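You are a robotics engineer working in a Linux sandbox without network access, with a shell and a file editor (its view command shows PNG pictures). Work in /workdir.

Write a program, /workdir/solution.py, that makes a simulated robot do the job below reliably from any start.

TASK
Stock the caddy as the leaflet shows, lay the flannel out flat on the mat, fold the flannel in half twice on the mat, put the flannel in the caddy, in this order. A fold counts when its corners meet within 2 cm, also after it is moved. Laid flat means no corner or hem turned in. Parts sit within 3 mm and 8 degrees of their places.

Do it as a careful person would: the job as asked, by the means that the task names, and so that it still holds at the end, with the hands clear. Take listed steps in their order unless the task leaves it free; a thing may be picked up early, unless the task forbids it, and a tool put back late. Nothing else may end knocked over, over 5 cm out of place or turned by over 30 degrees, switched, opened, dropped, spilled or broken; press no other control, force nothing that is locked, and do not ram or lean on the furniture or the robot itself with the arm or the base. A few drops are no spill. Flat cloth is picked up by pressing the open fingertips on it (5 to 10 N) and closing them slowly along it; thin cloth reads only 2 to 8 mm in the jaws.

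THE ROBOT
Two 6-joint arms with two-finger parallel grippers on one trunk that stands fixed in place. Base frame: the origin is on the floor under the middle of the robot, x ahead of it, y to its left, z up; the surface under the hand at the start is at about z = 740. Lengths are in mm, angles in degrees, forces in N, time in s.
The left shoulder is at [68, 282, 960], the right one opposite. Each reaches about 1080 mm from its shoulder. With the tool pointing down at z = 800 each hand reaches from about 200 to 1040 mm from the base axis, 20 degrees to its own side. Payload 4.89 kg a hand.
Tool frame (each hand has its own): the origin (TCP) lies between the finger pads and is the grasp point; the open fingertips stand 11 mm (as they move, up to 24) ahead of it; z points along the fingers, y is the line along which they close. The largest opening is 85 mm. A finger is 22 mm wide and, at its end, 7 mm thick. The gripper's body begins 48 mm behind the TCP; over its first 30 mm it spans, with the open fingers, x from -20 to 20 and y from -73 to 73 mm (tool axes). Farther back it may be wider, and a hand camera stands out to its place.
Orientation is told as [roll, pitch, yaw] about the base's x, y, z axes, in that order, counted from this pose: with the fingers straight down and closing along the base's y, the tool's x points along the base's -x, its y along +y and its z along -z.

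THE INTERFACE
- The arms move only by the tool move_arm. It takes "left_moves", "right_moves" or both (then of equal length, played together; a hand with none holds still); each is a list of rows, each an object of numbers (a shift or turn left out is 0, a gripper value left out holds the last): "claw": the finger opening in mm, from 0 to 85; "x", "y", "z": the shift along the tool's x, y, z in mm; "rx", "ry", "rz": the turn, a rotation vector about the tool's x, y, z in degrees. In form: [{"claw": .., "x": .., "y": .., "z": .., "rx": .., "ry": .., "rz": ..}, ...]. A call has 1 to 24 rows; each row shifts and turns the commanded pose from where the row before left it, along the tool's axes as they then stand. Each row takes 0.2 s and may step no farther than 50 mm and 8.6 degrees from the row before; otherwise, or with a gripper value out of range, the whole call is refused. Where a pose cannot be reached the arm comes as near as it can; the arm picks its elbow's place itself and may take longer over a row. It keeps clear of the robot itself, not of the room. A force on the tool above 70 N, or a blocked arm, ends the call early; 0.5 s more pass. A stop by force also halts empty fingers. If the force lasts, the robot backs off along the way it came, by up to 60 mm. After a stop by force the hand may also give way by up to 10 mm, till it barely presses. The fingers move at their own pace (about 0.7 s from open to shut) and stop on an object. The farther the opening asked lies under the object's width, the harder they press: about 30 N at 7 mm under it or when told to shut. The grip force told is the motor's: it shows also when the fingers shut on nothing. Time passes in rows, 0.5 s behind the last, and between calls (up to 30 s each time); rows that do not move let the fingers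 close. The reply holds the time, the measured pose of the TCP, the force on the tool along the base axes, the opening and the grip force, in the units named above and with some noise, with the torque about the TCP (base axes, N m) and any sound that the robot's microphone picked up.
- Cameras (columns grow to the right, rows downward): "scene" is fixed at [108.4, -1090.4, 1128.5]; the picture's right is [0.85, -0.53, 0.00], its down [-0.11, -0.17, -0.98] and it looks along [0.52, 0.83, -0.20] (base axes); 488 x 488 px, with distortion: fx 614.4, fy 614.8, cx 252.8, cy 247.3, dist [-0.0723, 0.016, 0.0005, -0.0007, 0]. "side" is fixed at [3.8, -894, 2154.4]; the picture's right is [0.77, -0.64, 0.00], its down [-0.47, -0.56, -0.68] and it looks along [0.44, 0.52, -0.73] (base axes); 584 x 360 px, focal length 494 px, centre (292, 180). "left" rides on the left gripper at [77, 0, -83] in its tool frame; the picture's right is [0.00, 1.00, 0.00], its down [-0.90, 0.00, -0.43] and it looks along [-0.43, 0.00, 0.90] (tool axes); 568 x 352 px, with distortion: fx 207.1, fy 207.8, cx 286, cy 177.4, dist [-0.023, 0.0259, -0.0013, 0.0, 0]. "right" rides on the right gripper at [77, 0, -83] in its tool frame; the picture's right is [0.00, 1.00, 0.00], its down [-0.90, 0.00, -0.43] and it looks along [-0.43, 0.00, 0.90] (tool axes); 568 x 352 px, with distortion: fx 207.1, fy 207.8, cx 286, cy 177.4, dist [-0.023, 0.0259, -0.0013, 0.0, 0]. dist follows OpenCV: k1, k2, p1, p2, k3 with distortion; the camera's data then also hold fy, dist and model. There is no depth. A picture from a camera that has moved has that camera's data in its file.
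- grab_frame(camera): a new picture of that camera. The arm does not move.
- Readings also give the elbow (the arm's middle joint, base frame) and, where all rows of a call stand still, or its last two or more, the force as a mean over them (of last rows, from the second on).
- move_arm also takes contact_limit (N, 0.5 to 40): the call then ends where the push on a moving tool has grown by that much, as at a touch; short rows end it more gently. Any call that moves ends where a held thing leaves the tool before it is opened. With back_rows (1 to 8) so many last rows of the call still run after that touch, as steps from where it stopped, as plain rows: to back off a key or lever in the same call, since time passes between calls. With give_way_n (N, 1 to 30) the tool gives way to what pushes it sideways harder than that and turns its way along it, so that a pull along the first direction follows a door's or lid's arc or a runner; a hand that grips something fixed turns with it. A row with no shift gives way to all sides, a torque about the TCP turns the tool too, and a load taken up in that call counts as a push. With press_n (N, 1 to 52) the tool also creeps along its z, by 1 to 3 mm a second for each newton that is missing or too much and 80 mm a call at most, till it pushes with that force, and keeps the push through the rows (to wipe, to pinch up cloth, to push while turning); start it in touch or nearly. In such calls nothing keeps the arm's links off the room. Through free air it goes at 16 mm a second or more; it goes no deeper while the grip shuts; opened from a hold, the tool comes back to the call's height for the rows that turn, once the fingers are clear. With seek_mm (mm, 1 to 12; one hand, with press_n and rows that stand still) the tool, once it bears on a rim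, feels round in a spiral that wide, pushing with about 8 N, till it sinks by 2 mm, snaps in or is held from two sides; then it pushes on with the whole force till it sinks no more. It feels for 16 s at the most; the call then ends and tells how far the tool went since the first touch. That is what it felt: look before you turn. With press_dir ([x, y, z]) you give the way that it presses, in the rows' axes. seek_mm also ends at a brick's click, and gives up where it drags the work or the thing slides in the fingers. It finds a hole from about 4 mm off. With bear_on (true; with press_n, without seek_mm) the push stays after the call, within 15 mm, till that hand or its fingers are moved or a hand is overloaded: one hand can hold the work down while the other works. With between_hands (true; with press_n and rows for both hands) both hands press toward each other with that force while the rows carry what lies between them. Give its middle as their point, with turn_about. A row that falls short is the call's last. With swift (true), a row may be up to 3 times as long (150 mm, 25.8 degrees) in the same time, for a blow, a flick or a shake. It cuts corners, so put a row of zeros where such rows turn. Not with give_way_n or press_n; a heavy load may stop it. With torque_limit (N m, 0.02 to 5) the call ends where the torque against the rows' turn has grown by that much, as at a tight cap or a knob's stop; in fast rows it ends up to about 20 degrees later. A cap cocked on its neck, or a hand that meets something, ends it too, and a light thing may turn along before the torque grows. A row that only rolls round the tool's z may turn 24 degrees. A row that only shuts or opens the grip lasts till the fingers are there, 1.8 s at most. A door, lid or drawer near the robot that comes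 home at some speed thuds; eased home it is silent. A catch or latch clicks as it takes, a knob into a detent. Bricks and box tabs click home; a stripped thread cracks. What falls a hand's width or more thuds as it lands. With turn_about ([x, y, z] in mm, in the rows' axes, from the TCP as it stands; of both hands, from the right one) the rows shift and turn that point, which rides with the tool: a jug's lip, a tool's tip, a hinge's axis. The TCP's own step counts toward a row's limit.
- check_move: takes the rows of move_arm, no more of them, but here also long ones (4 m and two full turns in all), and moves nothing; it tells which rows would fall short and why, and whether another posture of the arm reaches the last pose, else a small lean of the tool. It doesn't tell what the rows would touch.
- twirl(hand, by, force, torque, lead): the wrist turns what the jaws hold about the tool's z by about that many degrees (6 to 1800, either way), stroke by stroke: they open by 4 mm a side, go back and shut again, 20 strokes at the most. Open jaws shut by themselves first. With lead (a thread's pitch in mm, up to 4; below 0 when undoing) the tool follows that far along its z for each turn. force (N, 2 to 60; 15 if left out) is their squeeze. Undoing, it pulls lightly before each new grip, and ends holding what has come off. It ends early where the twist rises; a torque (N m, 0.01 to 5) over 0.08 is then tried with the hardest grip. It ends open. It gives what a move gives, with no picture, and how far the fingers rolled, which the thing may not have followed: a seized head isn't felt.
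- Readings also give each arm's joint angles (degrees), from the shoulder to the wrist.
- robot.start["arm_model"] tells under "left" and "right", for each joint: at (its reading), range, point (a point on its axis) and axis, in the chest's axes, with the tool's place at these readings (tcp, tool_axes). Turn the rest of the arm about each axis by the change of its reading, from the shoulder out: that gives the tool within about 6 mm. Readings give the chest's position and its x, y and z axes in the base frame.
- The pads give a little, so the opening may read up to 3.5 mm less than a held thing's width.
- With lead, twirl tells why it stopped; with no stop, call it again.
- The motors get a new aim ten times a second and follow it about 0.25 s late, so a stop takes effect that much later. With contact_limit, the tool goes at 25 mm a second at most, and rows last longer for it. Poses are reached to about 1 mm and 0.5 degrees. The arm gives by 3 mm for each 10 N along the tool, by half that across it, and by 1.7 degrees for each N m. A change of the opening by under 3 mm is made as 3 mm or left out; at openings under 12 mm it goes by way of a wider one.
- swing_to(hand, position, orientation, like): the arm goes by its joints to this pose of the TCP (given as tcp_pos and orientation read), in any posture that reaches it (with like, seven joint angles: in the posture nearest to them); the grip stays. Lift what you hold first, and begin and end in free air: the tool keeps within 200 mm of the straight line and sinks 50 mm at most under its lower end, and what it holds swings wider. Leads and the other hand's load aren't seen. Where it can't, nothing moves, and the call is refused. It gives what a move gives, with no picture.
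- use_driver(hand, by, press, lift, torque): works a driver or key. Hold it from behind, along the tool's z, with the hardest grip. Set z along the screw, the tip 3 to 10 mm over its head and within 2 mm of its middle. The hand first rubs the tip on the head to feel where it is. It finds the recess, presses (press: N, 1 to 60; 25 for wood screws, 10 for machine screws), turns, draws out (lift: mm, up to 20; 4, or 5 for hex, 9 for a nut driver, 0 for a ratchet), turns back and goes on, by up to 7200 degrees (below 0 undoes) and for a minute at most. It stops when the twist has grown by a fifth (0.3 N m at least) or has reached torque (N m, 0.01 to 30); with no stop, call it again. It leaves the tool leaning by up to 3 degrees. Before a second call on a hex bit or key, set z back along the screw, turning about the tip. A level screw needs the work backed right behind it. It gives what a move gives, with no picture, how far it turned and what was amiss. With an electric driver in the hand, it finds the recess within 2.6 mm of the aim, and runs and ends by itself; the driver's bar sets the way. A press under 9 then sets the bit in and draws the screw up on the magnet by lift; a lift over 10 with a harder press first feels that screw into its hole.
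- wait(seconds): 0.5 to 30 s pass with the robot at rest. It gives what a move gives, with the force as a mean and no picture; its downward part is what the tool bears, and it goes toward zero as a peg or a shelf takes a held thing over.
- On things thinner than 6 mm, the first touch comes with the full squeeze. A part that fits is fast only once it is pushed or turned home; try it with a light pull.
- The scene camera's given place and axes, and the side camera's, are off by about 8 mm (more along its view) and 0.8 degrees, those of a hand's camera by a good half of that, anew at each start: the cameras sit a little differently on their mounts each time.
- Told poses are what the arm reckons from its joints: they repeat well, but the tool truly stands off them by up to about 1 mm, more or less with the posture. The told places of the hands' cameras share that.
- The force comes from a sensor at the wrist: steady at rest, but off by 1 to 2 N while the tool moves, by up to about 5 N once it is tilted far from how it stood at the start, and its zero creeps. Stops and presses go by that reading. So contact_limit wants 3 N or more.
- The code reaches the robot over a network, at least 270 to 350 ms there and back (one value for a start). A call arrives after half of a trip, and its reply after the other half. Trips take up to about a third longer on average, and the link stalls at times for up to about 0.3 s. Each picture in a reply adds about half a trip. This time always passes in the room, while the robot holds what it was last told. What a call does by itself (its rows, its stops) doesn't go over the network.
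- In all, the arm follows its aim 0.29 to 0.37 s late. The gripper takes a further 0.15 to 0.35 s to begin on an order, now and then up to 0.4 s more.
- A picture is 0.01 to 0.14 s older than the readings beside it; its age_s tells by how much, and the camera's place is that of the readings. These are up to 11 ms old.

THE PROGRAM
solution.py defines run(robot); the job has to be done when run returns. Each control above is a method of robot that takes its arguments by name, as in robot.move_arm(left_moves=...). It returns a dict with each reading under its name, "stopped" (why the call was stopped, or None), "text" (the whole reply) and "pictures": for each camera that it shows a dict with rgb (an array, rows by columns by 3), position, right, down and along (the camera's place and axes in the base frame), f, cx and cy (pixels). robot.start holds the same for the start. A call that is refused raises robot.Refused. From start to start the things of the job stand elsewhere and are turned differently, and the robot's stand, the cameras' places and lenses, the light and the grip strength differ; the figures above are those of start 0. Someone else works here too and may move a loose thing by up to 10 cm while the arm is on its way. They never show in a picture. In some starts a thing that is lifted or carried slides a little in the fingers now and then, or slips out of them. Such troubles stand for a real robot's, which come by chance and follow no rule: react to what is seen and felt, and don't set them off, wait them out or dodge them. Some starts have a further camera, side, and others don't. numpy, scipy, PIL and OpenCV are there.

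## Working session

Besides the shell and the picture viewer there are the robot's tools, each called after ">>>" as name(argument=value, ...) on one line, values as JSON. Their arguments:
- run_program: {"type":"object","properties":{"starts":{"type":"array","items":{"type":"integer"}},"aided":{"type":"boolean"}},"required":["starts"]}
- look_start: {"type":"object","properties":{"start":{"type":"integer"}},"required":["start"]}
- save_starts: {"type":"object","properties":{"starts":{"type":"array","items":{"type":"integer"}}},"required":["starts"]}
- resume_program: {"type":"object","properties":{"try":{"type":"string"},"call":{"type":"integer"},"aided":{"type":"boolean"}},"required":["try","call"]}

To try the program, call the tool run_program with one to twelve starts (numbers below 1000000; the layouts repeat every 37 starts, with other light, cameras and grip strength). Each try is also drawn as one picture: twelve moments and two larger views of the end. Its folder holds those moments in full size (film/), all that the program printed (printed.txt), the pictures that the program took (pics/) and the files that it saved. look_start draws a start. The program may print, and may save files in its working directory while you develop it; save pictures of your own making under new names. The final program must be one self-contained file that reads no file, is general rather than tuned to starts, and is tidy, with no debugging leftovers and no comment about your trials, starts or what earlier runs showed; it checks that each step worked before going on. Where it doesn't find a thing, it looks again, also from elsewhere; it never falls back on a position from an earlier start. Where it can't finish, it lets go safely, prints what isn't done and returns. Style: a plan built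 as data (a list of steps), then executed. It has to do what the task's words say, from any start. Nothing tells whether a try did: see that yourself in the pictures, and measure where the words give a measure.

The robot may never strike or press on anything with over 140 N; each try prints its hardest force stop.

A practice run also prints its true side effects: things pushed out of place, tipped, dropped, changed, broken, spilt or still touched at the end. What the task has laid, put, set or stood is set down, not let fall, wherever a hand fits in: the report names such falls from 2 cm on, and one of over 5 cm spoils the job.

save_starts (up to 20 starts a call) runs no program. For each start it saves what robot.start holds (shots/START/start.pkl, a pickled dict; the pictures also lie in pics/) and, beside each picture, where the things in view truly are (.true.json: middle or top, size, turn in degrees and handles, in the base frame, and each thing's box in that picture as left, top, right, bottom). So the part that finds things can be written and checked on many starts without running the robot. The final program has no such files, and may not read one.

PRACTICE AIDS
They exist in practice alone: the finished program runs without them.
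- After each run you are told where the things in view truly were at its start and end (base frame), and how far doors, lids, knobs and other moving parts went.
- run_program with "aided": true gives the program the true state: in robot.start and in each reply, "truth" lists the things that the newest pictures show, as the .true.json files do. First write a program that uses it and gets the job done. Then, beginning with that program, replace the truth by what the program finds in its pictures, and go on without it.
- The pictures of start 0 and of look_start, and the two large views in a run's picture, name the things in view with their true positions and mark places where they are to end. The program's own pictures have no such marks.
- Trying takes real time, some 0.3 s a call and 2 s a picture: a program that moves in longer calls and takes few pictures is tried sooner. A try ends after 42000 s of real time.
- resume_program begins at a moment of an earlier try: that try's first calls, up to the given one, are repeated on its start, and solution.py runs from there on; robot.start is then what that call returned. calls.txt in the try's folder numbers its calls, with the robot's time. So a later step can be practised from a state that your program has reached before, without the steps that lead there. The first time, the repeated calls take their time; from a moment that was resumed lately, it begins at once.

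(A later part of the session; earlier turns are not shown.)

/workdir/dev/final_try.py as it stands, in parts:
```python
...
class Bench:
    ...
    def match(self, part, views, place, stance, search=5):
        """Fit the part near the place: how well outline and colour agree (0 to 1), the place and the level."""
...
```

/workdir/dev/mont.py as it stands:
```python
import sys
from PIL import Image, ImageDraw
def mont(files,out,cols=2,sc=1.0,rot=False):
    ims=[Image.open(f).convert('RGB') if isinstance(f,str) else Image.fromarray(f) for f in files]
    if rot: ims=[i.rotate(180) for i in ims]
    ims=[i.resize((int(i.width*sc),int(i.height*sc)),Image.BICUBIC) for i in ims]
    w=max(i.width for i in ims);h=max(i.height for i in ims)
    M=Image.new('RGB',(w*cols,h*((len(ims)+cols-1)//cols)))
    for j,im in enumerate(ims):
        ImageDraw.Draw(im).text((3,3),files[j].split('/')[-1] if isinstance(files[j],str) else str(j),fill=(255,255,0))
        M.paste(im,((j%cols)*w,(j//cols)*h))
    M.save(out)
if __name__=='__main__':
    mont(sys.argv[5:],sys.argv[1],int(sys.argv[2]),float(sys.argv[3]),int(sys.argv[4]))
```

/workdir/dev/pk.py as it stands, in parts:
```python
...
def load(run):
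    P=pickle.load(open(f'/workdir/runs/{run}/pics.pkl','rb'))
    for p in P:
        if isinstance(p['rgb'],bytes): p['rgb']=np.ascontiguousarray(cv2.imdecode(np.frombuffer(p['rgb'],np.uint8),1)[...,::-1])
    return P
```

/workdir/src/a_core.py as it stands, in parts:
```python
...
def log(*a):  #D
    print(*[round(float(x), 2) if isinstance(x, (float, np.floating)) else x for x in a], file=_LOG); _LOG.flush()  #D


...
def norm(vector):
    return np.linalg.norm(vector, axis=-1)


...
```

>>> run_program(starts=[40,42,43,45,46,50,58,59,61,63,27,36], aided=true)

```text
start 40: the program ran to its end; ended at 510 s after 217 calls; force stops 0; side effects: none; picture: runs/060_start40/film.png
truly, at the start (base frame, mm): red compound stick middle [770.0, -435.0, 771.0], turned 160.0 degrees; green compound stick middle [851.0, -343.0, 771.0], turned 53.0 degrees; white compound stick middle [952.0, -244.0, 771.0], turned 60.0 degrees; felt drum middle [963.0, -360.0, 754.0], turned 2.0 degrees; felt drum middle [755.0, -335.0, 754.0], turned 123.0 degrees; polish pot middle [648.0, -392.0, 764.0], turned 54.0 degrees; flannel middle [764.0, 173.0, 764.0], its own corners [[806.0, 266.0, 753.0], [748.0, 191.0, 743.0], [727.0, 62.0, 743.0], [804.0, 160.0, 743.0]], 18% lying open; mat top [783.0, 205.0, 742.0], turned -90.0 degrees; caddy top [731.0, -140.0, 746.0], turned -90.0 degrees; polishing caddy middle [763.0, -140.0, 764.0], turned -90.0 degrees
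truly, at the end (base frame, mm): red compound stick middle [770.0, -435.0, 771.0], turned 160.0 degrees; green compound stick middle [851.0, -343.0, 771.0], turned 53.0 degrees; white compound stick middle [952.0, -244.0, 771.0], turned 60.0 degrees; felt drum middle [963.0, -360.0, 754.0], turned 2.0 degrees; felt drum middle [755.0, -335.0, 754.0], turned 123.0 degrees; polish pot middle [648.0, -392.0, 764.0], turned 54.0 degrees; flannel middle [782.0, 207.0, 747.0], its own corners [[819.0, 351.0, 745.0], [821.0, 47.0, 745.0], [637.0, 59.0, 744.0], [665.0, 361.0, 754.0]], 74% lying open; mat top [783.0, 205.0, 742.0], turned -90.0 degrees; caddy top [731.0, -140.0, 746.0], turned -90.0 degrees; polishing caddy middle [763.0, -140.0, 764.0], turned -90.0 degrees
    0 s  find the mat, the caddy and the parts
   29 s  lay the flannel out flat
   62 s  flannel: open up
  304 s  flannel: fling
  371 s  flannel: iron corners
  450 s  flannel: smooth
  502 s  flannel: fling
Stopped: practice time is over. Not done: lay the flannel out flat; fold the flannel in half; fold the flannel in half again; see where the caddy stands; put the flannel in the caddy.

start 42: the program ran to its end; ended at 508 s after 186 calls; force stops 0; side effects: none; picture: runs/060_start42/film.png
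truly, at the start (base frame, mm): red compound stick middle [929.0, -338.0, 771.0], turned -156.0 degrees; green compound stick middle [868.0, -216.0, 771.0], turned -56.0 degrees; white compound stick middle [985.0, -230.0, 771.0], turned -13.0 degrees; felt drum middle [805.0, -299.0, 754.0], turned -82.0 degrees; felt drum middle [948.0, -98.0, 754.0], turned -110.0 degrees; polish pot middle [752.0, -233.0, 764.0], turned -27.0 degrees; flannel middle [751.0, 295.0, 764.0], its own corners [[819.0, 372.0, 752.0], [745.0, 318.0, 743.0], [708.0, 209.0, 743.0], [783.0, 252.0, 743.0]], 16% lying open; caddy top [731.0, -40.0, 746.0], turned -90.0 degrees
truly, at the end (base frame, mm): red compound stick middle [929.0, -338.0, 771.0], turned -156.0 degrees; green compound stick middle [868.0, -216.0, 771.0], turned -56.0 degrees; white compound stick middle [985.0, -230.0, 771.0], turned -13.0 degrees; felt drum middle [805.0, -299.0, 754.0], turned -82.0 degrees; felt drum middle [948.0, -98.0, 754.0], turned -110.0 degrees; polish pot middle [752.0, -233.0, 764.0], turned -27.0 degrees; flannel middle [768.0, 288.0, 746.0], its own corners [[804.0, 434.0, 759.0], [653.0, 424.0, 750.0], [616.0, 143.0, 743.0], [830.0, 175.0, 744.0]], 74% lying open; mat top [783.0, 305.0, 742.0], turned -90.0 degrees; caddy top [731.0, -40.0, 746.0], turned -90.0 degrees; polishing caddy middle [763.0, -40.0, 764.0], turned -90.0 degrees; caddy leaflet middle [1135.0, -53.0, 873.0], turned -88.0 degrees
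    0 s  find the mat, the caddy and the parts
   36 s  lay the flannel out flat
   68 s  flannel: open up
  217 s  putting the flannel down: stopped in row 3 (left hand): the held thing left the tool; the commanded pose is now the measured one
  234 s  flannel: open up
  462 s  flannel: smooth
Stopped: practice time is over. Not done: lay the flannel out flat; fold the flannel in half; fold the flannel in half again; see where the caddy stands; put the flannel in the caddy.

start 43: the program ran to its end; ended at 510 s after 215 calls; force stops 0; side effects: none; picture: runs/060_start43/film.png
truly, at the start (base frame, mm): red compound stick middle [867.0, -217.0, 771.0], turned -71.0 degrees; green compound stick middle [675.0, -168.0, 771.0], turned -54.0 degrees; white compound stick middle [928.0, -167.0, 771.0], turned 116.0 degrees; felt drum middle [931.0, -240.0, 754.0], turned 169.0 degrees; felt drum middle [990.0, -59.0, 754.0], turned 0.0 degrees; polish pot middle [747.0, -213.0, 764.0], turned 51.0 degrees; flannel middle [797.0, 307.0, 764.0], its own corners [[807.0, 415.0, 753.0], [780.0, 316.0, 743.0], [777.0, 184.0, 743.0], [844.0, 325.0, 744.0]], 18% lying open; mat top [783.0, 355.0, 742.0], turned -90.0 degrees; caddy top [731.0, 10.0, 746.0], turned -90.0 degrees
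truly, at the end (base frame, mm): red compound stick middle [867.0, -217.0, 771.0], turned -71.0 degrees; green compound stick middle [675.0, -168.0, 771.0], turned -54.0 degrees; white compound stick middle [928.0, -167.0, 771.0], turned 116.0 degrees; felt drum middle [931.0, -240.0, 754.0], turned 169.0 degrees; felt drum middle [990.0, -59.0, 754.0], turned 0.0 degrees; polish pot middle [747.0, -213.0, 764.0], turned 51.0 degrees; flannel middle [687.0, 337.0, 746.0], its own corners [[554.0, 493.0, 732.0], [746.0, 489.0, 756.0], [709.0, 190.0, 745.0], [557.0, 178.0, 730.0]], 71% lying open; mat top [783.0, 355.0, 742.0], turned -90.0 degrees; caddy top [731.0, 10.0, 746.0], turned -90.0 degrees
    0 s  find the mat, the caddy and the parts
   32 s  lay the flannel out flat
   63 s  flannel: open up
  236 s  flannel: fling
  309 s  flannel: iron corners
  363 s  flannel: smooth
  417 s  flannel: smooth
  469 s  flannel: fling
Stopped: practice time is over. Not done: lay the flannel out flat; fold the flannel in half; fold the flannel in half again; see where the caddy stands; put the flannel in the caddy.

start 45: the program ran to its end; ended at 521 s after 237 calls; force stops 0; side effects: none; picture: runs/060_start45/film.png
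truly, at the start (base frame, mm): red compound stick middle [827.0, -92.0, 771.0], turned -80.0 degrees; green compound stick middle [737.0, -181.0, 771.0], turned -111.0 degrees; white compound stick middle [885.0, -123.0, 771.0], turned 94.0 degrees; felt drum middle [794.0, -160.0, 754.0], turned 139.0 degrees; felt drum middle [881.0, -254.0, 754.0], turned 50.0 degrees; polish pot middle [786.0, -233.0, 764.0], turned -90.0 degrees; flannel middle [879.0, 391.0, 764.0], its own corners [[884.0, 495.0, 754.0], [864.0, 398.0, 743.0], [881.0, 261.0, 743.0], [936.0, 411.0, 743.0]], 18% lying open; mat top [833.0, 405.0, 742.0], turned -90.0 degrees; caddy top [781.0, 60.0, 746.0], turned -90.0 degrees; polishing caddy middle [813.0, 60.0, 764.0], turned -90.0 degrees
truly, at the end (base frame, mm): red compound stick middle [827.0, -92.0, 771.0], turned -80.0 degrees; green compound stick middle [737.0, -181.0, 771.0], turned -111.0 degrees; white compound stick middle [885.0, -123.0, 771.0], turned 94.0 degrees; felt drum middle [794.0, -160.0, 754.0], turned 139.0 degrees; felt drum middle [881.0, -254.0, 754.0], turned 50.0 degrees; polish pot middle [786.0, -233.0, 764.0], turned -90.0 degrees; flannel middle [858.0, -21.0, 776.0], its own corners [[869.0, -15.0, 813.0], [866.0, -11.0, 809.0], [860.0, -21.0, 807.0], [859.0, -26.0, 809.0]], 15% lying open; mat top [833.0, 405.0, 742.0], turned -90.0 degrees; caddy top [781.0, 60.0, 746.0], turned -90.0 degrees
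    0 s  find the mat, the caddy and the parts
   29 s  lay the flannel out flat
   60 s  flannel: open up
  186 s  flannel: fling
  260 s  flannel: iron corners
  302 s  fold the flannel in half
  389 s  fold the flannel in half again
  439 s  see where the caddy stands
  451 s  put the flannel in the caddy
Stopped: practice time is over. Not done: put the flannel in the caddy.

start 46: the program ran to its end; ended at 509 s after 209 calls; force stops 0; side effects: none; picture: runs/060_start46/film.png
truly, at the start (base frame, mm): red compound stick middle [921.0, -438.0, 771.0], turned -146.0 degrees; green compound stick middle [688.0, -306.0, 771.0], turned 128.0 degrees; white compound stick middle [955.0, -204.0, 771.0], turned 38.0 degrees; felt drum middle [917.0, -354.0, 754.0], turned 142.0 degrees; felt drum middle [679.0, -389.0, 754.0], turned 121.0 degrees; polish pot middle [836.0, -314.0, 764.0], turned 171.0 degrees; flannel middle [820.0, 276.0, 765.0], its own corners [[840.0, 364.0, 758.0], [801.0, 284.0, 743.0], [810.0, 167.0, 743.0], [872.0, 275.0, 750.0]], 16% lying open; mat top [783.0, 205.0, 742.0], turned -90.0 degrees; caddy top [731.0, -140.0, 746.0], turned -90.0 degrees; polishing caddy middle [763.0, -140.0, 764.0], turned -90.0 degrees
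truly, at the end (base frame, mm): red compound stick middle [921.0, -438.0, 771.0], turned -146.0 degrees; green compound stick middle [688.0, -306.0, 771.0], turned 128.0 degrees; white compound stick middle [955.0, -204.0, 771.0], turned 38.0 degrees; felt drum middle [917.0, -354.0, 754.0], turned 142.0 degrees; felt drum middle [679.0, -389.0, 754.0], turned 121.0 degrees; polish pot middle [836.0, -314.0, 764.0], turned 171.0 degrees; flannel middle [764.0, 197.0, 744.0], its own corners [[921.0, 355.0, 745.0], [914.0, 55.0, 760.0], [607.0, 37.0, 743.0], [606.0, 351.0, 750.0]], 97% lying open; mat top [783.0, 205.0, 742.0], turned -90.0 degrees; caddy top [731.0, -140.0, 746.0], turned -90.0 degrees; polishing caddy middle [763.0, -140.0, 764.0], turned -90.0 degrees
    0 s  find the mat, the caddy and the parts
   29 s  lay the flannel out flat
   62 s  flannel: open up
  222 s  putting the flannel down: no opposite corner was found
  236 s  flannel: open up
  369 s  flannel: smooth
  417 s  flannel: fling
  490 s  flannel: iron corners
Stopped: practice time is over. Not done: lay the flannel out flat; fold the flannel in half; fold the flannel in half again; see where the caddy stands; put the flannel in the caddy.

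start 50: the program ran to its end; ended at 511 s after 220 calls; force stops 0; side effects: none; picture: runs/060_start50/film.png
truly, at the start (base frame, mm): red compound stick middle [728.0, -344.0, 771.0], turned 120.0 degrees; green compound stick middle [821.0, -240.0, 771.0], turned -169.0 degrees; white compound stick middle [813.0, -306.0, 771.0], turned -45.0 degrees; felt drum middle [750.0, -292.0, 754.0], turned -152.0 degrees; felt drum middle [724.0, -241.0, 754.0], turned 147.0 degrees; polish pot middle [895.0, -310.0, 764.0], turned 167.0 degrees; flannel middle [843.0, 294.0, 766.0], its own corners [[904.0, 370.0, 755.0], [834.0, 307.0, 743.0], [782.0, 199.0, 743.0], [887.0, 265.0, 743.0]], 17% lying open; mat top [833.0, 255.0, 742.0], turned -90.0 degrees; caddy top [781.0, -90.0, 746.0], turned -90.0 degrees
truly, at the end (base frame, mm): red compound stick middle [728.0, -344.0, 771.0], turned 120.0 degrees; green compound stick middle [821.0, -240.0, 771.0], turned -169.0 degrees; white compound stick middle [813.0, -306.0, 771.0], turned -45.0 degrees; felt drum middle [750.0, -292.0, 754.0], turned -152.0 degrees; felt drum middle [724.0, -241.0, 754.0], turned 147.0 degrees; polish pot middle [895.0, -310.0, 764.0], turned 167.0 degrees; flannel middle [729.0, 230.0, 746.0], its own corners [[602.0, 384.0, 741.0], [766.0, 371.0, 744.0], [743.0, 84.0, 746.0], [600.0, 70.0, 743.0]], 67% lying open; mat top [833.0, 255.0, 742.0], turned -90.0 degrees; caddy top [781.0, -90.0, 746.0], turned -90.0 degrees
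    0 s  find the mat, the caddy and the parts
   28 s  lay the flannel out flat
   62 s  flannel: open up
  105 s  putting the flannel down: there is no room to pinch the tip
  118 s  flannel: open up
  291 s  flannel: fling
  387 s  flannel: iron corners
  442 s  flannel: smooth
  485 s  flannel: fling
Stopped: practice time is over. Not done: lay the flannel out flat; fold the flannel in half; fold the flannel in half again; see where the caddy stands; put the flannel in the caddy.

start 58: the program ran to its end; ended at 510 s after 209 calls; force stops 0; side effects: none; picture: runs/060_start58/film.png
truly, at the start (base frame, mm): red compound stick middle [962.0, -2.0, 771.0], turned 67.0 degrees; green compound stick middle [669.0, -168.0, 771.0], turned -47.0 degrees; white compound stick middle [762.0, -141.0, 771.0], turned 59.0 degrees; felt drum middle [877.0, -151.0, 754.0], turned 56.0 degrees; felt drum middle [906.0, -209.0, 754.0], turned -163.0 degrees; polish pot middle [755.0, -254.0, 764.0], turned 5.0 degrees; flannel middle [807.0, 477.0, 766.0], its own corners [[808.0, 581.0, 750.0], [786.0, 488.0, 743.0], [783.0, 344.0, 743.0], [862.0, 485.0, 743.0]], 18% lying open; mat top [783.0, 405.0, 742.0], turned -90.0 degrees; caddy top [731.0, 60.0, 746.0], turned -90.0 degrees
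truly, at the end (base frame, mm): red compound stick middle [962.0, -2.0, 771.0], turned 67.0 degrees; green compound stick middle [669.0, -168.0, 771.0], turned -47.0 degrees; white compound stick middle [762.0, -141.0, 771.0], turned 59.0 degrees; felt drum middle [877.0, -151.0, 754.0], turned 56.0 degrees; felt drum middle [906.0, -209.0, 754.0], turned -163.0 degrees; polish pot middle [755.0, -254.0, 764.0], turned 5.0 degrees; flannel middle [764.0, 398.0, 744.0], its own corners [[920.0, 555.0, 743.0], [607.0, 558.0, 743.0], [604.0, 242.0, 747.0], [915.0, 245.0, 755.0]], 98% lying open; mat top [783.0, 405.0, 742.0], turned -90.0 degrees; caddy top [731.0, 60.0, 746.0], turned -90.0 degrees
    0 s  find the mat, the caddy and the parts
   31 s  lay the flannel out flat
   64 s  flannel: open up
  300 s  flannel: fling
  372 s  flannel: smooth
  430 s  flannel: fling
  502 s  flannel: iron corners
Stopped: practice time is over. Not done: lay the flannel out flat; fold the flannel in half; fold the flannel in half again; see where the caddy stands; put the flannel in the caddy.

start 59: the program ran to its end; ended at 509 s after 216 calls; force stops 0; side effects: none; picture: runs/060_start59/film.png
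truly, at the start (base frame, mm): red compound stick middle [874.0, -180.0, 771.0], turned -31.0 degrees; green compound stick middle [812.0, -205.0, 771.0], turned 54.0 degrees; white compound stick middle [932.0, -219.0, 771.0], turned 63.0 degrees; felt drum middle [717.0, -195.0, 754.0], turned 131.0 degrees; felt drum middle [781.0, -280.0, 754.0], turned 156.0 degrees; polish pot middle [929.0, -160.0, 764.0], turned -155.0 degrees; flannel middle [753.0, 362.0, 762.0], its own corners [[818.0, 441.0, 753.0], [743.0, 384.0, 743.0], [687.0, 276.0, 743.0], [784.0, 315.0, 743.0]], 18% lying open; mat top [783.0, 355.0, 742.0], turned -90.0 degrees; caddy top [731.0, 10.0, 746.0], turned -90.0 degrees; polishing caddy middle [763.0, 10.0, 764.0], turned -90.0 degrees
truly, at the end (base frame, mm): red compound stick middle [874.0, -180.0, 771.0], turned -31.0 degrees; green compound stick middle [812.0, -205.0, 771.0], turned 54.0 degrees; white compound stick middle [932.0, -219.0, 771.0], turned 63.0 degrees; felt drum middle [717.0, -195.0, 754.0], turned 131.0 degrees; felt drum middle [781.0, -280.0, 754.0], turned 156.0 degrees; polish pot middle [929.0, -160.0, 764.0], turned -155.0 degrees; flannel middle [761.0, 345.0, 744.0], its own corners [[923.0, 499.0, 743.0], [903.0, 184.0, 757.0], [601.0, 192.0, 748.0], [618.0, 491.0, 748.0]], 99% lying open; mat top [783.0, 355.0, 742.0], turned -90.0 degrees; caddy top [731.0, 10.0, 746.0], turned -90.0 degrees
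    0 s  find the mat, the caddy and the parts
   32 s  lay the flannel out flat
   65 s  flannel: open up
  226 s  flannel: fling
  299 s  flannel: iron corners
  355 s  flannel: smooth
  419 s  flannel: fling
  495 s  flannel: iron corners
Stopped: practice time is over. Not done: lay the flannel out flat; fold the flannel in half; fold the flannel in half again; see where the caddy stands; put the flannel in the caddy.

start 61: the program ran to its end; ended at 507 s after 216 calls; force stops 0; side effects: none; picture: runs/060_start61/film.png
truly, at the start (base frame, mm): red compound stick middle [857.0, -243.0, 771.0], turned 178.0 degrees; green compound stick middle [985.0, -216.0, 771.0], turned -163.0 degrees; white compound stick middle [995.0, -71.0, 771.0], turned 4.0 degrees; felt drum middle [766.0, -332.0, 754.0], turned -168.0 degrees; felt drum middle [796.0, -154.0, 754.0], turned -103.0 degrees; polish pot middle [683.0, -181.0, 764.0], turned 125.0 degrees; flannel middle [881.0, 305.0, 766.0], its own corners [[908.0, 401.0, 755.0], [866.0, 321.0, 743.0], [844.0, 182.0, 743.0], [934.0, 304.0, 743.0]], 18% lying open; mat top [833.0, 355.0, 742.0], turned -90.0 degrees; caddy top [781.0, 10.0, 746.0], turned -90.0 degrees
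truly, at the end (base frame, mm): red compound stick middle [857.0, -243.0, 771.0], turned 178.0 degrees; green compound stick middle [985.0, -216.0, 771.0], turned -163.0 degrees; white compound stick middle [995.0, -71.0, 771.0], turned 4.0 degrees; felt drum middle [766.0, -332.0, 754.0], turned -168.0 degrees; felt drum middle [796.0, -154.0, 754.0], turned -103.0 degrees; polish pot middle [683.0, -181.0, 764.0], turned 125.0 degrees; flannel middle [814.0, 346.0, 743.0], its own corners [[970.0, 501.0, 744.0], [656.0, 505.0, 744.0], [652.0, 188.0, 744.0], [964.0, 189.0, 754.0]], 99% lying open; mat top [833.0, 355.0, 742.0], turned -90.0 degrees; caddy top [781.0, 10.0, 746.0], turned -90.0 degrees
    0 s  find the mat, the caddy and the parts
   30 s  lay the flannel out flat
   63 s  flannel: open up
  237 s  flannel: fling
  339 s  flannel: smooth
  392 s  flannel: fling
  466 s  flannel: iron corners
Stopped: practice time is over. Not done: lay the flannel out flat; fold the flannel in half; fold the flannel in half again; see where the caddy stands; put the flannel in the caddy.

start 63: the program ran to its end; ended at 515 s after 245 calls; force stops 0; side effects: none; picture: runs/060_start63/film.png
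truly, at the start (base frame, mm): red compound stick middle [949.0, -327.0, 771.0], turned -11.0 degrees; green compound stick middle [807.0, -466.0, 771.0], turned 24.0 degrees; white compound stick middle [812.0, -320.0, 771.0], turned -97.0 degrees; felt drum middle [890.0, -415.0, 754.0], turned -14.0 degrees; felt drum middle [643.0, -352.0, 754.0], turned 87.0 degrees; polish pot middle [716.0, -340.0, 764.0], turned 90.0 degrees; flannel middle [815.0, 243.0, 764.0], its own corners [[813.0, 347.0, 764.0], [798.0, 255.0, 743.0], [799.0, 112.0, 743.0], [862.0, 267.0, 747.0]], 18% lying open; mat top [783.0, 205.0, 742.0], turned -90.0 degrees; caddy top [731.0, -140.0, 746.0], turned -90.0 degrees
truly, at the end (base frame, mm): red compound stick middle [949.0, -327.0, 771.0], turned -11.0 degrees; green compound stick middle [807.0, -466.0, 771.0], turned 24.0 degrees; white compound stick middle [812.0, -320.0, 771.0], turned -97.0 degrees; felt drum middle [890.0, -415.0, 754.0], turned -14.0 degrees; felt drum middle [643.0, -352.0, 754.0], turned 87.0 degrees; polish pot middle [716.0, -340.0, 764.0], turned 90.0 degrees; flannel middle [706.0, 163.0, 748.0], its own corners [[600.0, 160.0, 745.0], [602.0, 170.0, 743.0], [598.0, 157.0, 750.0], [601.0, 158.0, 754.0]], 26% lying open; mat top [783.0, 205.0, 742.0], turned -90.0 degrees; caddy top [731.0, -140.0, 746.0], turned -90.0 degrees; polishing caddy middle [763.0, -140.0, 764.0], turned -90.0 degrees
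    0 s  find the mat, the caddy and the parts
   33 s  lay the flannel out flat
   65 s  flannel: open up
  223 s  flannel: fling
  290 s  flannel: iron corners
  329 s  fold the flannel in half
  397 s  fold the flannel in half again
  455 s  see where the caddy stands
  469 s  put the flannel in the caddy
Stopped: practice time is over. Not done: put the flannel in the caddy.

start 27: the program ran to its end; ended at 512 s after 224 calls; force stops 0; side effects: none; picture: runs/060_start27/film.png
truly, at the start (base frame, mm): red compound stick middle [1040.0, -119.0, 771.0], turned 146.0 degrees; green compound stick middle [1012.0, -174.0, 771.0], turned -140.0 degrees; white compound stick middle [695.0, -222.0, 771.0], turned -160.0 degrees; felt drum middle [657.0, -102.0, 754.0], turned -142.0 degrees; felt drum middle [855.0, -95.0, 754.0], turned 82.0 degrees; polish pot middle [610.0, -166.0, 764.0], turned -67.0 degrees; flannel middle [852.0, 384.0, 764.0], its own corners [[921.0, 450.0, 759.0], [843.0, 403.0, 743.0], [787.0, 291.0, 743.0], [891.0, 370.0, 743.0]], 16% lying open; mat top [783.0, 405.0, 742.0], turned -90.0 degrees; caddy top [731.0, 60.0, 746.0], turned -90.0 degrees
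truly, at the end (base frame, mm): red compound stick middle [1040.0, -119.0, 771.0], turned 146.0 degrees; green compound stick middle [1012.0, -174.0, 771.0], turned -140.0 degrees; white compound stick middle [695.0, -222.0, 771.0], turned -160.0 degrees; felt drum middle [657.0, -102.0, 754.0], turned -142.0 degrees; felt drum middle [855.0, -95.0, 754.0], turned 82.0 degrees; polish pot middle [610.0, -166.0, 764.0], turned -67.0 degrees; flannel middle [769.0, 398.0, 743.0], its own corners [[924.0, 553.0, 743.0], [916.0, 239.0, 757.0], [609.0, 240.0, 743.0], [610.0, 557.0, 746.0]], 100% lying open; mat top [783.0, 405.0, 742.0], turned -90.0 degrees; caddy top [731.0, 60.0, 746.0], turned -90.0 degrees
    0 s  find the mat, the caddy and the parts
   30 s  lay the flannel out flat
   63 s  flannel: open up
  231 s  flannel: fling
  309 s  flannel: iron corners
  350 s  flannel: smooth
  394 s  flannel: fling
  483 s  flannel: iron corners
Stopped: practice time is over. Not done: lay the flannel out flat; fold the flannel in half; fold the flannel in half again; see where the caddy stands; put the flannel in the caddy.

start 36: the program ran to its end; ended at 531 s after 227 calls; force stops 0; side effects: pk flannel on the floor; picture: runs/060_start36/film.png
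truly, at the start (base frame, mm): red compound stick middle [749.0, -417.0, 771.0], turned 155.0 degrees; green compound stick middle [950.0, -194.0, 771.0], turned -103.0 degrees; white compound stick middle [887.0, -286.0, 771.0], turned 85.0 degrees; felt drum middle [722.0, -471.0, 754.0], turned 39.0 degrees; felt drum middle [956.0, -289.0, 754.0], turned 43.0 degrees; polish pot middle [817.0, -378.0, 764.0], turned -132.0 degrees; flannel middle [832.0, 152.0, 763.0], its own corners [[869.0, 239.0, 750.0], [815.0, 163.0, 743.0], [804.0, 36.0, 743.0], [882.0, 158.0, 743.0]], 18% lying open; mat top [783.0, 205.0, 742.0], turned -90.0 degrees; caddy top [731.0, -140.0, 746.0], turned -90.0 degrees; polishing caddy middle [763.0, -140.0, 764.0], turned -90.0 degrees
truly, at the end (base frame, mm): red compound stick middle [749.0, -417.0, 771.0], turned 155.0 degrees; green compound stick middle [950.0, -194.0, 771.0], turned -103.0 degrees; white compound stick middle [887.0, -286.0, 771.0], turned 85.0 degrees; felt drum middle [722.0, -471.0, 754.0], turned 39.0 degrees; felt drum middle [956.0, -289.0, 754.0], turned 43.0 degrees; polish pot middle [817.0, -378.0, 764.0], turned -132.0 degrees; flannel middle [539.0, 239.0, 14.0], its own corners [[522.0, 223.0, 49.0], [573.0, 215.0, 41.0], [458.0, 136.0, 1.0], [454.0, 147.0, 3.0]], 25% lying open; mat top [783.0, 205.0, 742.0], turned -90.0 degrees; caddy top [731.0, -140.0, 746.0], turned -90.0 degrees; polishing caddy middle [763.0, -140.0, 764.0], turned -90.0 degrees
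    0 s  find the mat, the caddy and the parts
   30 s  lay the flannel out flat
   64 s  flannel: open up
  268 s  flannel: fling
  340 s  flannel: iron corners
  404 s  fold the flannel in half
  476 s  fold the flannel in half again
Stopped: practice time is over. Not done: fold the flannel in half again; see where the caddy stands; put the flannel in the caddy.
```

```bash
cd /workdir; cat > dev/lc.py <<'E'
import sys,re,glob,numpy as np
for f in sorted(sum([glob.glob(f'/workdir/runs/{r}_start*/log.txt') for r in sys.argv[1:]],[])):
    print(f.split('/')[-2]); t=w=0; pic=None; ops=''
    for l in open(f):
        m=re.match(r'\s+t ([\d.]+) w (\d+)',l)
        if m: t=float(m[1]); w+=int(m[2])
        if l.startswith('   pic') and '[[' in l:
            c=np.array(eval(l[l.index('[['):l.index(']]')+2]),float); m=c.mean(0)
            pic=(l.split()[1],c[[np.argmax((c-m)[:,:2]@[np.cos(a),np.sin(a)]) for a in np.radians([225,315,45,135])]])
        if l.startswith('IRON'): ops='  iron>'
        if l.startswith('FLAT?'):
            c=pic[1]; print(f"  t{t:.0f} p{pic[0]} OVER",l[l.index(']]')+2:].strip(),'z',(c[:,2]-743).astype(int),f"diag {np.linalg.norm((c[0]-c[2])[:2])-438.4:.0f} {np.linalg.norm((c[1]-c[3])[:2])-438.4:.0f}")
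        if l.startswith('CLOSE'):
            k=int(l.split()[1]); c=pic[1]
            print(f"     {ops:7} p{pic[0]} k{k} gap {float(l.split()[2]):4.1f} z {c[k,2]-743:3.0f} diag {np.linalg.norm((c[k]-c[k-2])[:2])-438.4:3.0f} true {c[k,:2].astype(int)} opp {c[k-2,:2].astype(int)}",' '.join(l.split()[3:])); ops=''
        if l.startswith(('FOLDED','STEP')): print('  ',l.strip()[:110], pic[1].astype(int).tolist() if l[0]=='F' else '')
    print('   rate %.1f'%(w/t))
E
python dev/lc.py 060
```

```text
060_start27
   STEP find the mat, the caddy and the parts 0.0 
   STEP lay the flannel out flat 30.5 
  t309 p30 OVER [315.5 312.5 317.6 318.9] 3.2 [12.   2.2  3.3  5.1] z [ 0  0  0 18] diag -3 -3
             p31 k0 gap  7.2 z   0 diag  -3 true [615 243] opp [921 553] [12.5 36.6] [2.9 5.1] [19.2 40.6]
             p32 k1 gap  1.4 z   0 diag  -3 true [920 239] opp [615 550] [324.6 32.7] [-0.4 -0.3] [323.3 33.5]
       iron> p33 k1 gap  0.8 z   0 diag  -2 true [920 238] opp [615 550] [324.4 32.8] [-0.2 0.1] [323.4 32.9]
             p34 k2 gap  1.8 z   0 diag  -3 true [921 553] opp [615 243] [328. 347.5] [-1.2 2.1] [326. 347.]
       iron> p35 k2 gap  2.3 z   0 diag  -2 true [921 554] opp [615 243] [328.2 348.2] [0.2 0.6] [325.4 347.5]
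             p36 k3 gap 10.6 z  18 diag  -2 true [615 550] opp [920 238] [ 9.7 350.5] [-1.9 0.1] [ 18.2 344. ]
  t350 p37 OVER [315.4 312.7 318.6 318.3] 3.11 [11.8  1.9  3.3  5.8] z [ 0  0  0 18] diag -2 -2
  t483 p48 OVER [321.6 316.  312.5 317.4] 2.33 [ 1.1 15.4  2.2  1.3] z [ 0 13  0  3] diag 6 -3
             p49 k0 gap  0.9 z   0 diag   6 true [609 240] opp [924 553] [14.1 35.3] [-2.1 1.1] [15.4 35.5]
             p50 k1 gap  9.6 z  13 diag  -3 true [909 241] opp [610 557] [329.2 34.4] [-8.5 1.5] [318.7 35.4]
       iron> p51 k1 gap  7.6 z  14 diag   3 true [916 239] opp [610 557] [331.1 33.3] [ 1.9 -1.1] [324.5 37.5]
   rate 6.2
060_start36
   STEP find the mat, the caddy and the parts 0.0 
   STEP lay the flannel out flat 30.2 
  t340 p32 OVER [312.2 309.4 317.6 316.6] 2.22 [1.5 3.3 4.  3.6] z [6 4 2 5] diag 7 5
             p33 k0 gap  2.7 z   6 diag   7 true [616  39] opp [921 364] [20.2 31.5] [-1.6 0.5] [23.6 32.3]
       iron> p34 k0 gap  2.1 z   6 diag   7 true [616  39] opp [921 364] [20.3 31.7] [0. 0.2] [23.1 32.4]
             p35 k1 gap  1.6 z   4 diag   5 true [928  48] opp [607 354] [337.3 43. ] [ 3.6 -1.8] [335.4 43.4]
       iron> p36 k1 gap  2.5 z   3 diag   5 true [928  48] opp [607 354] [337.8 42.3] [ 0.5 -0.7] [335. 42.5]
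             p37 k2 gap  1.6 z   2 diag   7 true [921 364] opp [616  39] [328.1 356.4] [-0.9 2.1] [326.2 355.8]
       iron> p38 k2 gap  2.1 z   2 diag   7 true [921 364] opp [616  39] [327.9 357.3] [-0.1 0.9] [326.4 355.7]
             p39 k3 gap  2.6 z   5 diag   5 true [607 354] opp [928  48] [ 10.3 347. ] [-1.1 -0.5] [ 13.2 346. ]
       iron> p40 k3 gap  2.6 z   5 diag   6 true [606 354] opp [928  48] [ 10.5 346.9] [ 0.2 -0.1] [ 13. 345.3]
  t404 p41 OVER [311.5 309.6 318.8 316.7] 1.97 [1.  1.2 3.2 3.5] z [6 3 2 5] diag 7 6
   STEP fold the flannel in half 404.1 
   FOLDED [308.8 159.2 311.5 158.9] [6.1 6.1 4.8 4.3] [[-40.0, 57.0], [269.0, 49.0], [271.0, 208.0], [-40.0, 215. [[554, 63, 728], [860, 58, 744], [860, 58, 744], [549, 70, 723]]
   STEP fold the flannel in half again 475.9 
   rate 7.0
060_start40
   STEP find the mat, the caddy and the parts 0.0 
   STEP lay the flannel out flat 28.9 
  t371 p35 OVER [309.9 309.5 317.4 316.5] 2.72 [1.3 0.4 6.8 3.8] z [0 5 0 8] diag -8 6
             p36 k0 gap  1.3 z   0 diag  -8 true [605  42] opp [921 334] [10.8 34.7] [-1.2 0.5] [11.2 36.4]
             p37 k1 gap  1.1 z   5 diag   6 true [919  37] opp [609 355] [322.6 30.4] [0.7 2. ] [324.1 30.2]
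       iron> p38 k1 gap  1.5 z   3 diag   6 true [919  36] opp [609 355] [322.8 30.7] [0.2 0.3] [323.8 29.9]
             p39 k2 gap 10.3 z   0 diag  -8 true [921 334] opp [605  42] [331.4 337.3] [ 1. -0.5] [326.5 327.9]
       iron> p40 k2 gap  9.7 z   0 diag -13 true [914 335] opp [605  42] [332.8 342. ] [1.3 4.7] [329.4 331.8]
       iron> p41 k2 gap  9.8 z   0 diag -13 true [914 335] opp [605  42] [332.6 341.6] [-0.2 -0.4] [329.8 331.6]
             p42 k3 gap  4.2 z   8 diag   5 true [612 356] opp [919  36] [ 14.4 350.1] [ 1.1 -0.5] [ 18.7 348. ]
       iron> p43 k3 gap  4.3 z   8 diag   6 true [611 357] opp [919  36] [ 13.8 350.4] [-0.6 0.3] [ 18.4 349. ]
       iron> p44 k3 gap  4.0 z   8 diag   6 true [611 357] opp [919  36] [ 14.2 350.1] [ 0.3 -0.3] [ 17.8 347.9]
  t450 p45 OVER [307.1 313.6 320.5 315.6] 2.0 [ 1.1  0.6 12.1  4.6] z [0 3 0 8] diag -13 6
   rate 7.2
060_start42
   STEP find the mat, the caddy and the parts 0.0 
   STEP lay the flannel out flat 35.9 
   rate 8.8
060_start43
   STEP find the mat, the caddy and the parts 0.0 
   STEP lay the flannel out flat 32.3 
  t309 p30 OVER [315.3 311.8 313.1 314.5] 2.62 [0.2 4.  7.6 2.1] z [ 3  1 11  0] diag -5 9
             p31 k0 gap  0.9 z   3 diag  -5 true [603 186] opp [917 485] [10.1 31.2] [-2.1 0.1] [10.9 31.8]
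             p32 k1 gap  2.1 z   1 diag   9 true [917 181] opp [606 502] [324.6 29. ] [-2.9 0.1] [322.3 27.4]
       iron> p33 k1 gap  1.9 z   2 diag   9 true [918 181] opp [606 502] [325.5 27.8] [ 0.9 -1.1] [323. 27.2]
             p34 k2 gap 13.4 z  11 diag  -5 true [917 485] opp [603 186] [327.4 343.2] [2.4 2.5] [320.6 331.2]
       iron> p35 k2 gap 18.7 z   1 diag -17 true [922 493] opp [618 201] [332.2 357.9] [ 4.7 14.7] [318.9 344.7]
       iron> p36 k2 gap 18.0 z   6 diag -17 true [933 503] opp [629 211] [341.2 367.4] [9. 9.5] [334.1 350.3]
             p37 k3 gap  1.5 z   0 diag   5 true [634 527] opp [942 208] [ 38.1 369.8] [26.1 24.2] [ 39.7 368.9]
  t363 p38 OVER [310.9 314.1 313.6 314. ] 4.75 [ 0.8  2.6 21.4  3.3] z [3 2 6 0] diag -17 5
   rate 6.9
060_start45
   STEP find the mat, the caddy and the parts 0.0 
   STEP lay the flannel out flat 29.1 
  t260 p28 OVER [316.6 313.1 316.4 315.6] 2.22 [1.1 1.2 5.4 0.8] z [0 7 0 5] diag 3 11
             p29 k0 gap  1.0 z   0 diag   3 true [651 240] opp [969 546] [ 7.2 34. ] [-0.9 1.5] [ 7.3 35.7]
             p30 k1 gap  0.7 z   7 diag  11 true [967 231] opp [655 555] [324.2 27.4] [-0.4 1.5] [324.4 28.2]
       iron> p31 k1 gap  0.5 z   4 diag  11 true [967 231] opp [655 555] [324.7 26.2] [ 0.5 -1.2] [324. 26.6]
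             p32 k2 gap  1.8 z   0 diag   3 true [969 546] opp [651 240] [324.9 339.6] [-3.1 0.6] [322.9 339.4]
       iron> p33 k2 gap  1.6 z   0 diag   3 true [969 546] opp [651 240] [325.5 340. ] [0.6 0.4] [323.5 339.4]
             p34 k3 gap  0.6 z   5 diag  11 true [655 555] opp [967 231] [ 11.3 347.7] [-0.5 -0.4] [ 12.4 348.1]
  t302 p35 OVER [314.3 313.5 317.9 315.5] 2.27 [1.7 1.1 5.9 0.8] z [0 4 0 5] diag 3 11
   STEP fold the flannel in half 302.1 
   FOLDED [316.3 159.3 314.9 159.6] [2.8 3.6 2.5 4.2] [[-48.0, 59.0], [268.0, 54.0], [273.0, 213.0], [-42.0, 218. [[594, 268, 738], [912, 263, 754], [912, 263, 754], [594, 268, 738]]
   STEP fold the flannel in half again 389.1 
   FOLDED [167.  152.2 158.1 161.1] [3.9 5.4 5.4 4.6] [[-55.0, 131.0], [76.0, 27.0], [170.0, 146.0], [52.0, 251.0 [[599, 331, 751], [599, 331, 751], [595, 340, 744], [594, 340, 749]]
   STEP see where the caddy stands 438.6 
   STEP put the flannel in the caddy 451.4 
   FOLDED [166.8 152.8 158.3 160.5] [4.3 6.1 6.1 4.9] [[-54.0, 131.0], [76.0, 27.0], [171.0, 146.0], [53.0, 251.0 [[599, 331, 751], [599, 331, 751], [595, 340, 744], [594, 340, 749]]
   rate 7.1
060_start46
   STEP find the mat, the caddy and the parts 0.0 
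   STEP lay the flannel out flat 29.3 
  t490 p42 OVER [314.2 315.4 314.2 313.3] 3.16 [2.6 9.  2.9 2.1] z [ 0 17  2  7] diag 5 -11
             p43 k0 gap  2.8 z   0 diag   5 true [611  38] opp [921 355] [12.6 31.8] [-1.8 -1.1] [15.6 33. ]
   rate 8.0
060_start50
   STEP find the mat, the caddy and the parts 0.0 
   STEP lay the flannel out flat 28.0 
  t387 p37 OVER [316.8 317.6 315.6 312.4] 3.0 [ 3.9  7.5  0.9 17.5] z [0 2 5 0] diag 7 -26
             p38 k0 gap  1.3 z   0 diag   7 true [661  96] opp [963 423] [13.9 41.9] [ 0.7 -0.2] [15.8 42.1]
             p39 k1 gap  3.2 z   2 diag -26 true [967 107] opp [659 381] [328. 50.3] [-2. 1.9] [324.4 51.6]
       iron> p40 k1 gap  4.3 z   0 diag -26 true [968 108] opp [659 381] [328. 49.7] [-0. -0.6] [323.6 51.8]
       iron> p41 k1 gap  4.1 z   0 diag -26 true [968 108] opp [659 381] [327.9 49.6] [-0.1 -0.1] [323.6 51.2]
             p42 k2 gap  2.0 z   5 diag   7 true [963 423] opp [661  96] [320.8 365.9] [ 0.7 -0. ] [318.4 365.2]
       iron> p43 k2 gap  0.8 z   2 diag   7 true [963 423] opp [661  96] [320.4 366.4] [-0.4 0.5] [319.1 366. ]
             p44 k3 gap 13.0 z   0 diag -26 true [659 381] opp [968 108] [ 5.2 346.3] [ 0.5 -8.1] [ 13.7 336.3]
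  t442 p45 OVER [315.6 317.8 316.2 312.5] 2.94 [ 3.6  7.6  3.4 17.4] z [0 0 2 0] diag 7 -26
   rate 6.3
060_start58
   STEP find the mat, the caddy and the parts 0.0 
   STEP lay the flannel out flat 31.0 
  t372 p34 OVER [285.1 308.6 326.5 317.4] 6.6 [ 1.6  6.1 15.9  1.1] z [ 6  0 10  2] diag -10 -10
  t502 p45 OVER [321.  306.  314.3 318.4] 3.02 [3.5 2.3 3.2 1.1] z [ 4 12  0  0] diag 6 1
   rate 7.5
060_start59
   STEP find the mat, the caddy and the parts 0.0 
   STEP lay the flannel out flat 31.9 
  t299 p30 OVER [314.5 314.  314.9 314.4] 2.08 [ 1.3  1.4 10.   0.6] z [ 0 10  3  5] diag -15 6
             p31 k0 gap  1.0 z   0 diag -15 true [606 192] opp [912 484] [11.2 37.6] [-0.9 0.5] [12.3 38.3]
             p32 k1 gap  2.1 z  10 diag   6 true [917 187] opp [608 507] [325.5 31.9] [-0.9 2.2] [324.5 34.1]
       iron> p33 k1 gap  1.3 z   7 diag   8 true [919 187] opp [608 507] [325.9 31.7] [ 0.4 -0.3] [325.3 32.9]
             p34 k2 gap 13.9 z   3 diag -15 true [912 484] opp [606 192] [329. 346.8] [-0.5 3.1] [316.8 339.7]
       iron> p35 k2 gap 12.8 z   0 diag -13 true [912 487] opp [606 192] [329.2 347.5] [0.2 0.7] [321.3 338.1]
       iron> p36 k2 gap 12.0 z   0 diag -13 true [912 487] opp [606 192] [328.7 347.9] [-0.5 0.4] [319.8 339.9]
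             p37 k3 gap  2.1 z   5 diag   8 true [608 507] opp [919 187] [ 12.1 351. ] [-2.6 -0.6] [ 13.9 349.3]
  t355 p38 OVER [310.7 314.5 316.6 314.4] 2.93 [0.7 0.8 9.6 0.4] z [0 7 0 5] diag -13 8
  t495 p49 OVER [316.5 314.6 317.9 313.4] 1.88 [ 2.1  5.3  3.2 10.4] z [ 5 14  0  5] diag 6 -20
             p50 k0 gap  4.7 z   5 diag   6 true [601 192] opp [923 499] [ 2.6 37.4] [-1.3 -0.9] [ 8.1 37.4]
   rate 6.6
060_start61
   STEP find the mat, the caddy and the parts 0.0 
   STEP lay the flannel out flat 30.0 
  t339 p32 OVER [299.  311.6 306.  316.9] 2.72 [2.6 2.7 3.4 0.6] z [1 0 0 0] diag -6 -18
  t466 p42 OVER [318.9 308.7 315.  316. ] 3.01 [0.8 3.9 5.  0.2] z [ 1 13  2  1] diag 7 2
             p43 k0 gap  0.3 z   1 diag   7 true [652 188] opp [969 501] [ 8.8 33.4] [-1.3 1.2] [ 8.7 33.9]
             p44 k1 gap  3.8 z  13 diag   2 true [963 189] opp [656 505] [327.4 36.3] [-1.5 0.5] [323.3 37.8]
       iron> p45 k1 gap  1.9 z  11 diag   3 true [964 189] opp [656 505] [326.3 35.8] [-1.1 -0.5] [324. 36.5]
             p46 k2 gap  2.0 z   2 diag   7 true [969 501] opp [652 188] [326.6 345.6] [-2.4 1.1] [324.3 344.9]
       iron> p47 k2 gap  1.4 z   1 diag   8 true [970 501] opp [652 188] [326. 346.1] [-0.7 0.5] [324. 345.6]
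             p48 k3 gap  1.2 z   1 diag   3 true [656 505] opp [964 189] [ 11.4 348.4] [-2.7 0.2] [ 11.3 346.6]
   rate 6.5
060_start63
   STEP find the mat, the caddy and the parts 0.0 
   STEP lay the flannel out flat 33.0 
  t290 p30 OVER [314.  314.6 315.5 312.9] 1.79 [3.  1.2 4.5 0.7] z [0 5 9 5] diag -1 7
             p31 k0 gap  1.5 z   0 diag  -1 true [613  44] opp [917 359] [18.8 36.9] [-1.3 2.3] [19.8 38.3]
             p32 k1 gap  0.3 z   5 diag   7 true [928  49] opp [605 355] [335.9 43.9] [1.8 4.2] [335.9 43.6]
       iron> p33 k1 gap  0.7 z   4 diag   7 true [928  48] opp [605 355] [336.4 43.4] [ 0.4 -0.5] [335.3 42.9]
             p34 k2 gap  4.8 z   9 diag  -1 true [917 359] opp [613  44] [327.1 354.7] [-0.8 0.6] [322.8 351.8]
       iron> p35 k2 gap  2.2 z   7 diag   3 true [919 362] opp [613  44] [326.6 355.3] [-0.5 0.6] [324.9 353.5]
             p36 k3 gap  0.7 z   5 diag   7 true [605 355] opp [928  48] [ 11.9 347.1] [-0.6 -0.3] [ 13.1 347.2]
  t329 p37 OVER [312.9 314.4 315.9 313. ] 2.33 [3.  1.3 3.6 0.2] z [0 4 7 5] diag 3 7
   STEP fold the flannel in half 329.3 
   FOLDED [310.6 160.5 312.7 155.3] [2.7 4.  4.  2. ] [[-43.0, 52.0], [268.0, 52.0], [268.0, 213.0], [-45.0, 207. [[549, 59, 735], [862, 64, 748], [862, 64, 748], [547, 62, 741]]
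   STEP fold the flannel in half again 397.2 
   FOLDED [160.1 159.9 160.2 161.9] [3.5 3.9 3.9 3.5] [[-49.0, 136.0], [70.0, 29.0], [179.0, 146.0], [61.0, 255.0 [[547, 144, 746], [550, 144, 751], [552, 154, 739], [552, 154, 739]]
   STEP see where the caddy stands 455.0 
   STEP put the flannel in the caddy 468.6 
   FOLDED [158.9 160.4 161.5 161.5] [3.3 3.9 3.9 3.8] [[-47.0, 136.0], [70.0, 29.0], [180.0, 146.0], [61.0, 255.0 [[547, 144, 746], [550, 144, 751], [552, 154, 739], [552, 154, 739]]
   rate 6.8
```

```bash
cd /workdir/dev; cat pk.py; cat > v60.py <<'E'
import sys,re,numpy as np
from pk import load
from mont import mont
from PIL import Image, ImageDraw
ims=[]
for s,ps in [(27,[31,36,50,51]),(40,[39,40,42]),(43,[34,35,36]),(50,[44,39]),(59,[34,35,32,50]),(61,[44,45]),(63,[34,35]),(45,[32])]:
    P=load(f'060_start{s}'); L=open(f'/workdir/runs/060_start{s}/log.txt').read().split('\n')
    for p in ps:
        i=[j for j,l in enumerate(L) if l.startswith(f'   pic {p} ')][0]; k=int(L[i+1].split()[1]); gap=float(L[i+1].split()[2])
        c=np.array(eval(L[i][L[i].index('[['):L[i].index(']]')+2]),float); m=c.mean(0); c=c[np.argmax((c-m)[:,:2]@[np.cos(np.radians(225+90*k)),np.sin(np.radians(225+90*k))])]
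        d=P[p]; v=c-np.array(d['position']); z=v@np.array(d['along']); u,w=d['cx']+d['f']*(v@np.array(d['right']))/z,d['cy']+d['f']*(v@np.array(d['down']))/z
        im=np.array(Image.fromarray(d['rgb']).crop((int(u-30),int(w-30),int(u+30),int(w+30))).rotate(180).resize((200,200),Image.BICUBIC)).astype(float)
        I=Image.fromarray(np.clip(im*200/np.percentile(im[...,0],95),0,255).astype(np.uint8)); D=ImageDraw.Draw(I); D.text((3,188),f'{s} p{p} k{k} g{gap:.1f} z{c[2]-743:.0f}',fill=(255,0,0)); D.ellipse((98,98,102,102),outline=(255,0,0)); ims.append(np.array(I))
mont(ims,'/workdir/v/a.png',7,1)
E
python v60.py
```

```text
import pickle, numpy as np, cv2
def load(run):
    P=pickle.load(open(f'/workdir/runs/{run}/pics.pkl','rb'))
    for p in P:
        if isinstance(p['rgb'],bytes): p['rgb']=np.ascontiguousarray(cv2.imdecode(np.frombuffer(p['rgb'],np.uint8),1)[...,::-1])
    return P
```

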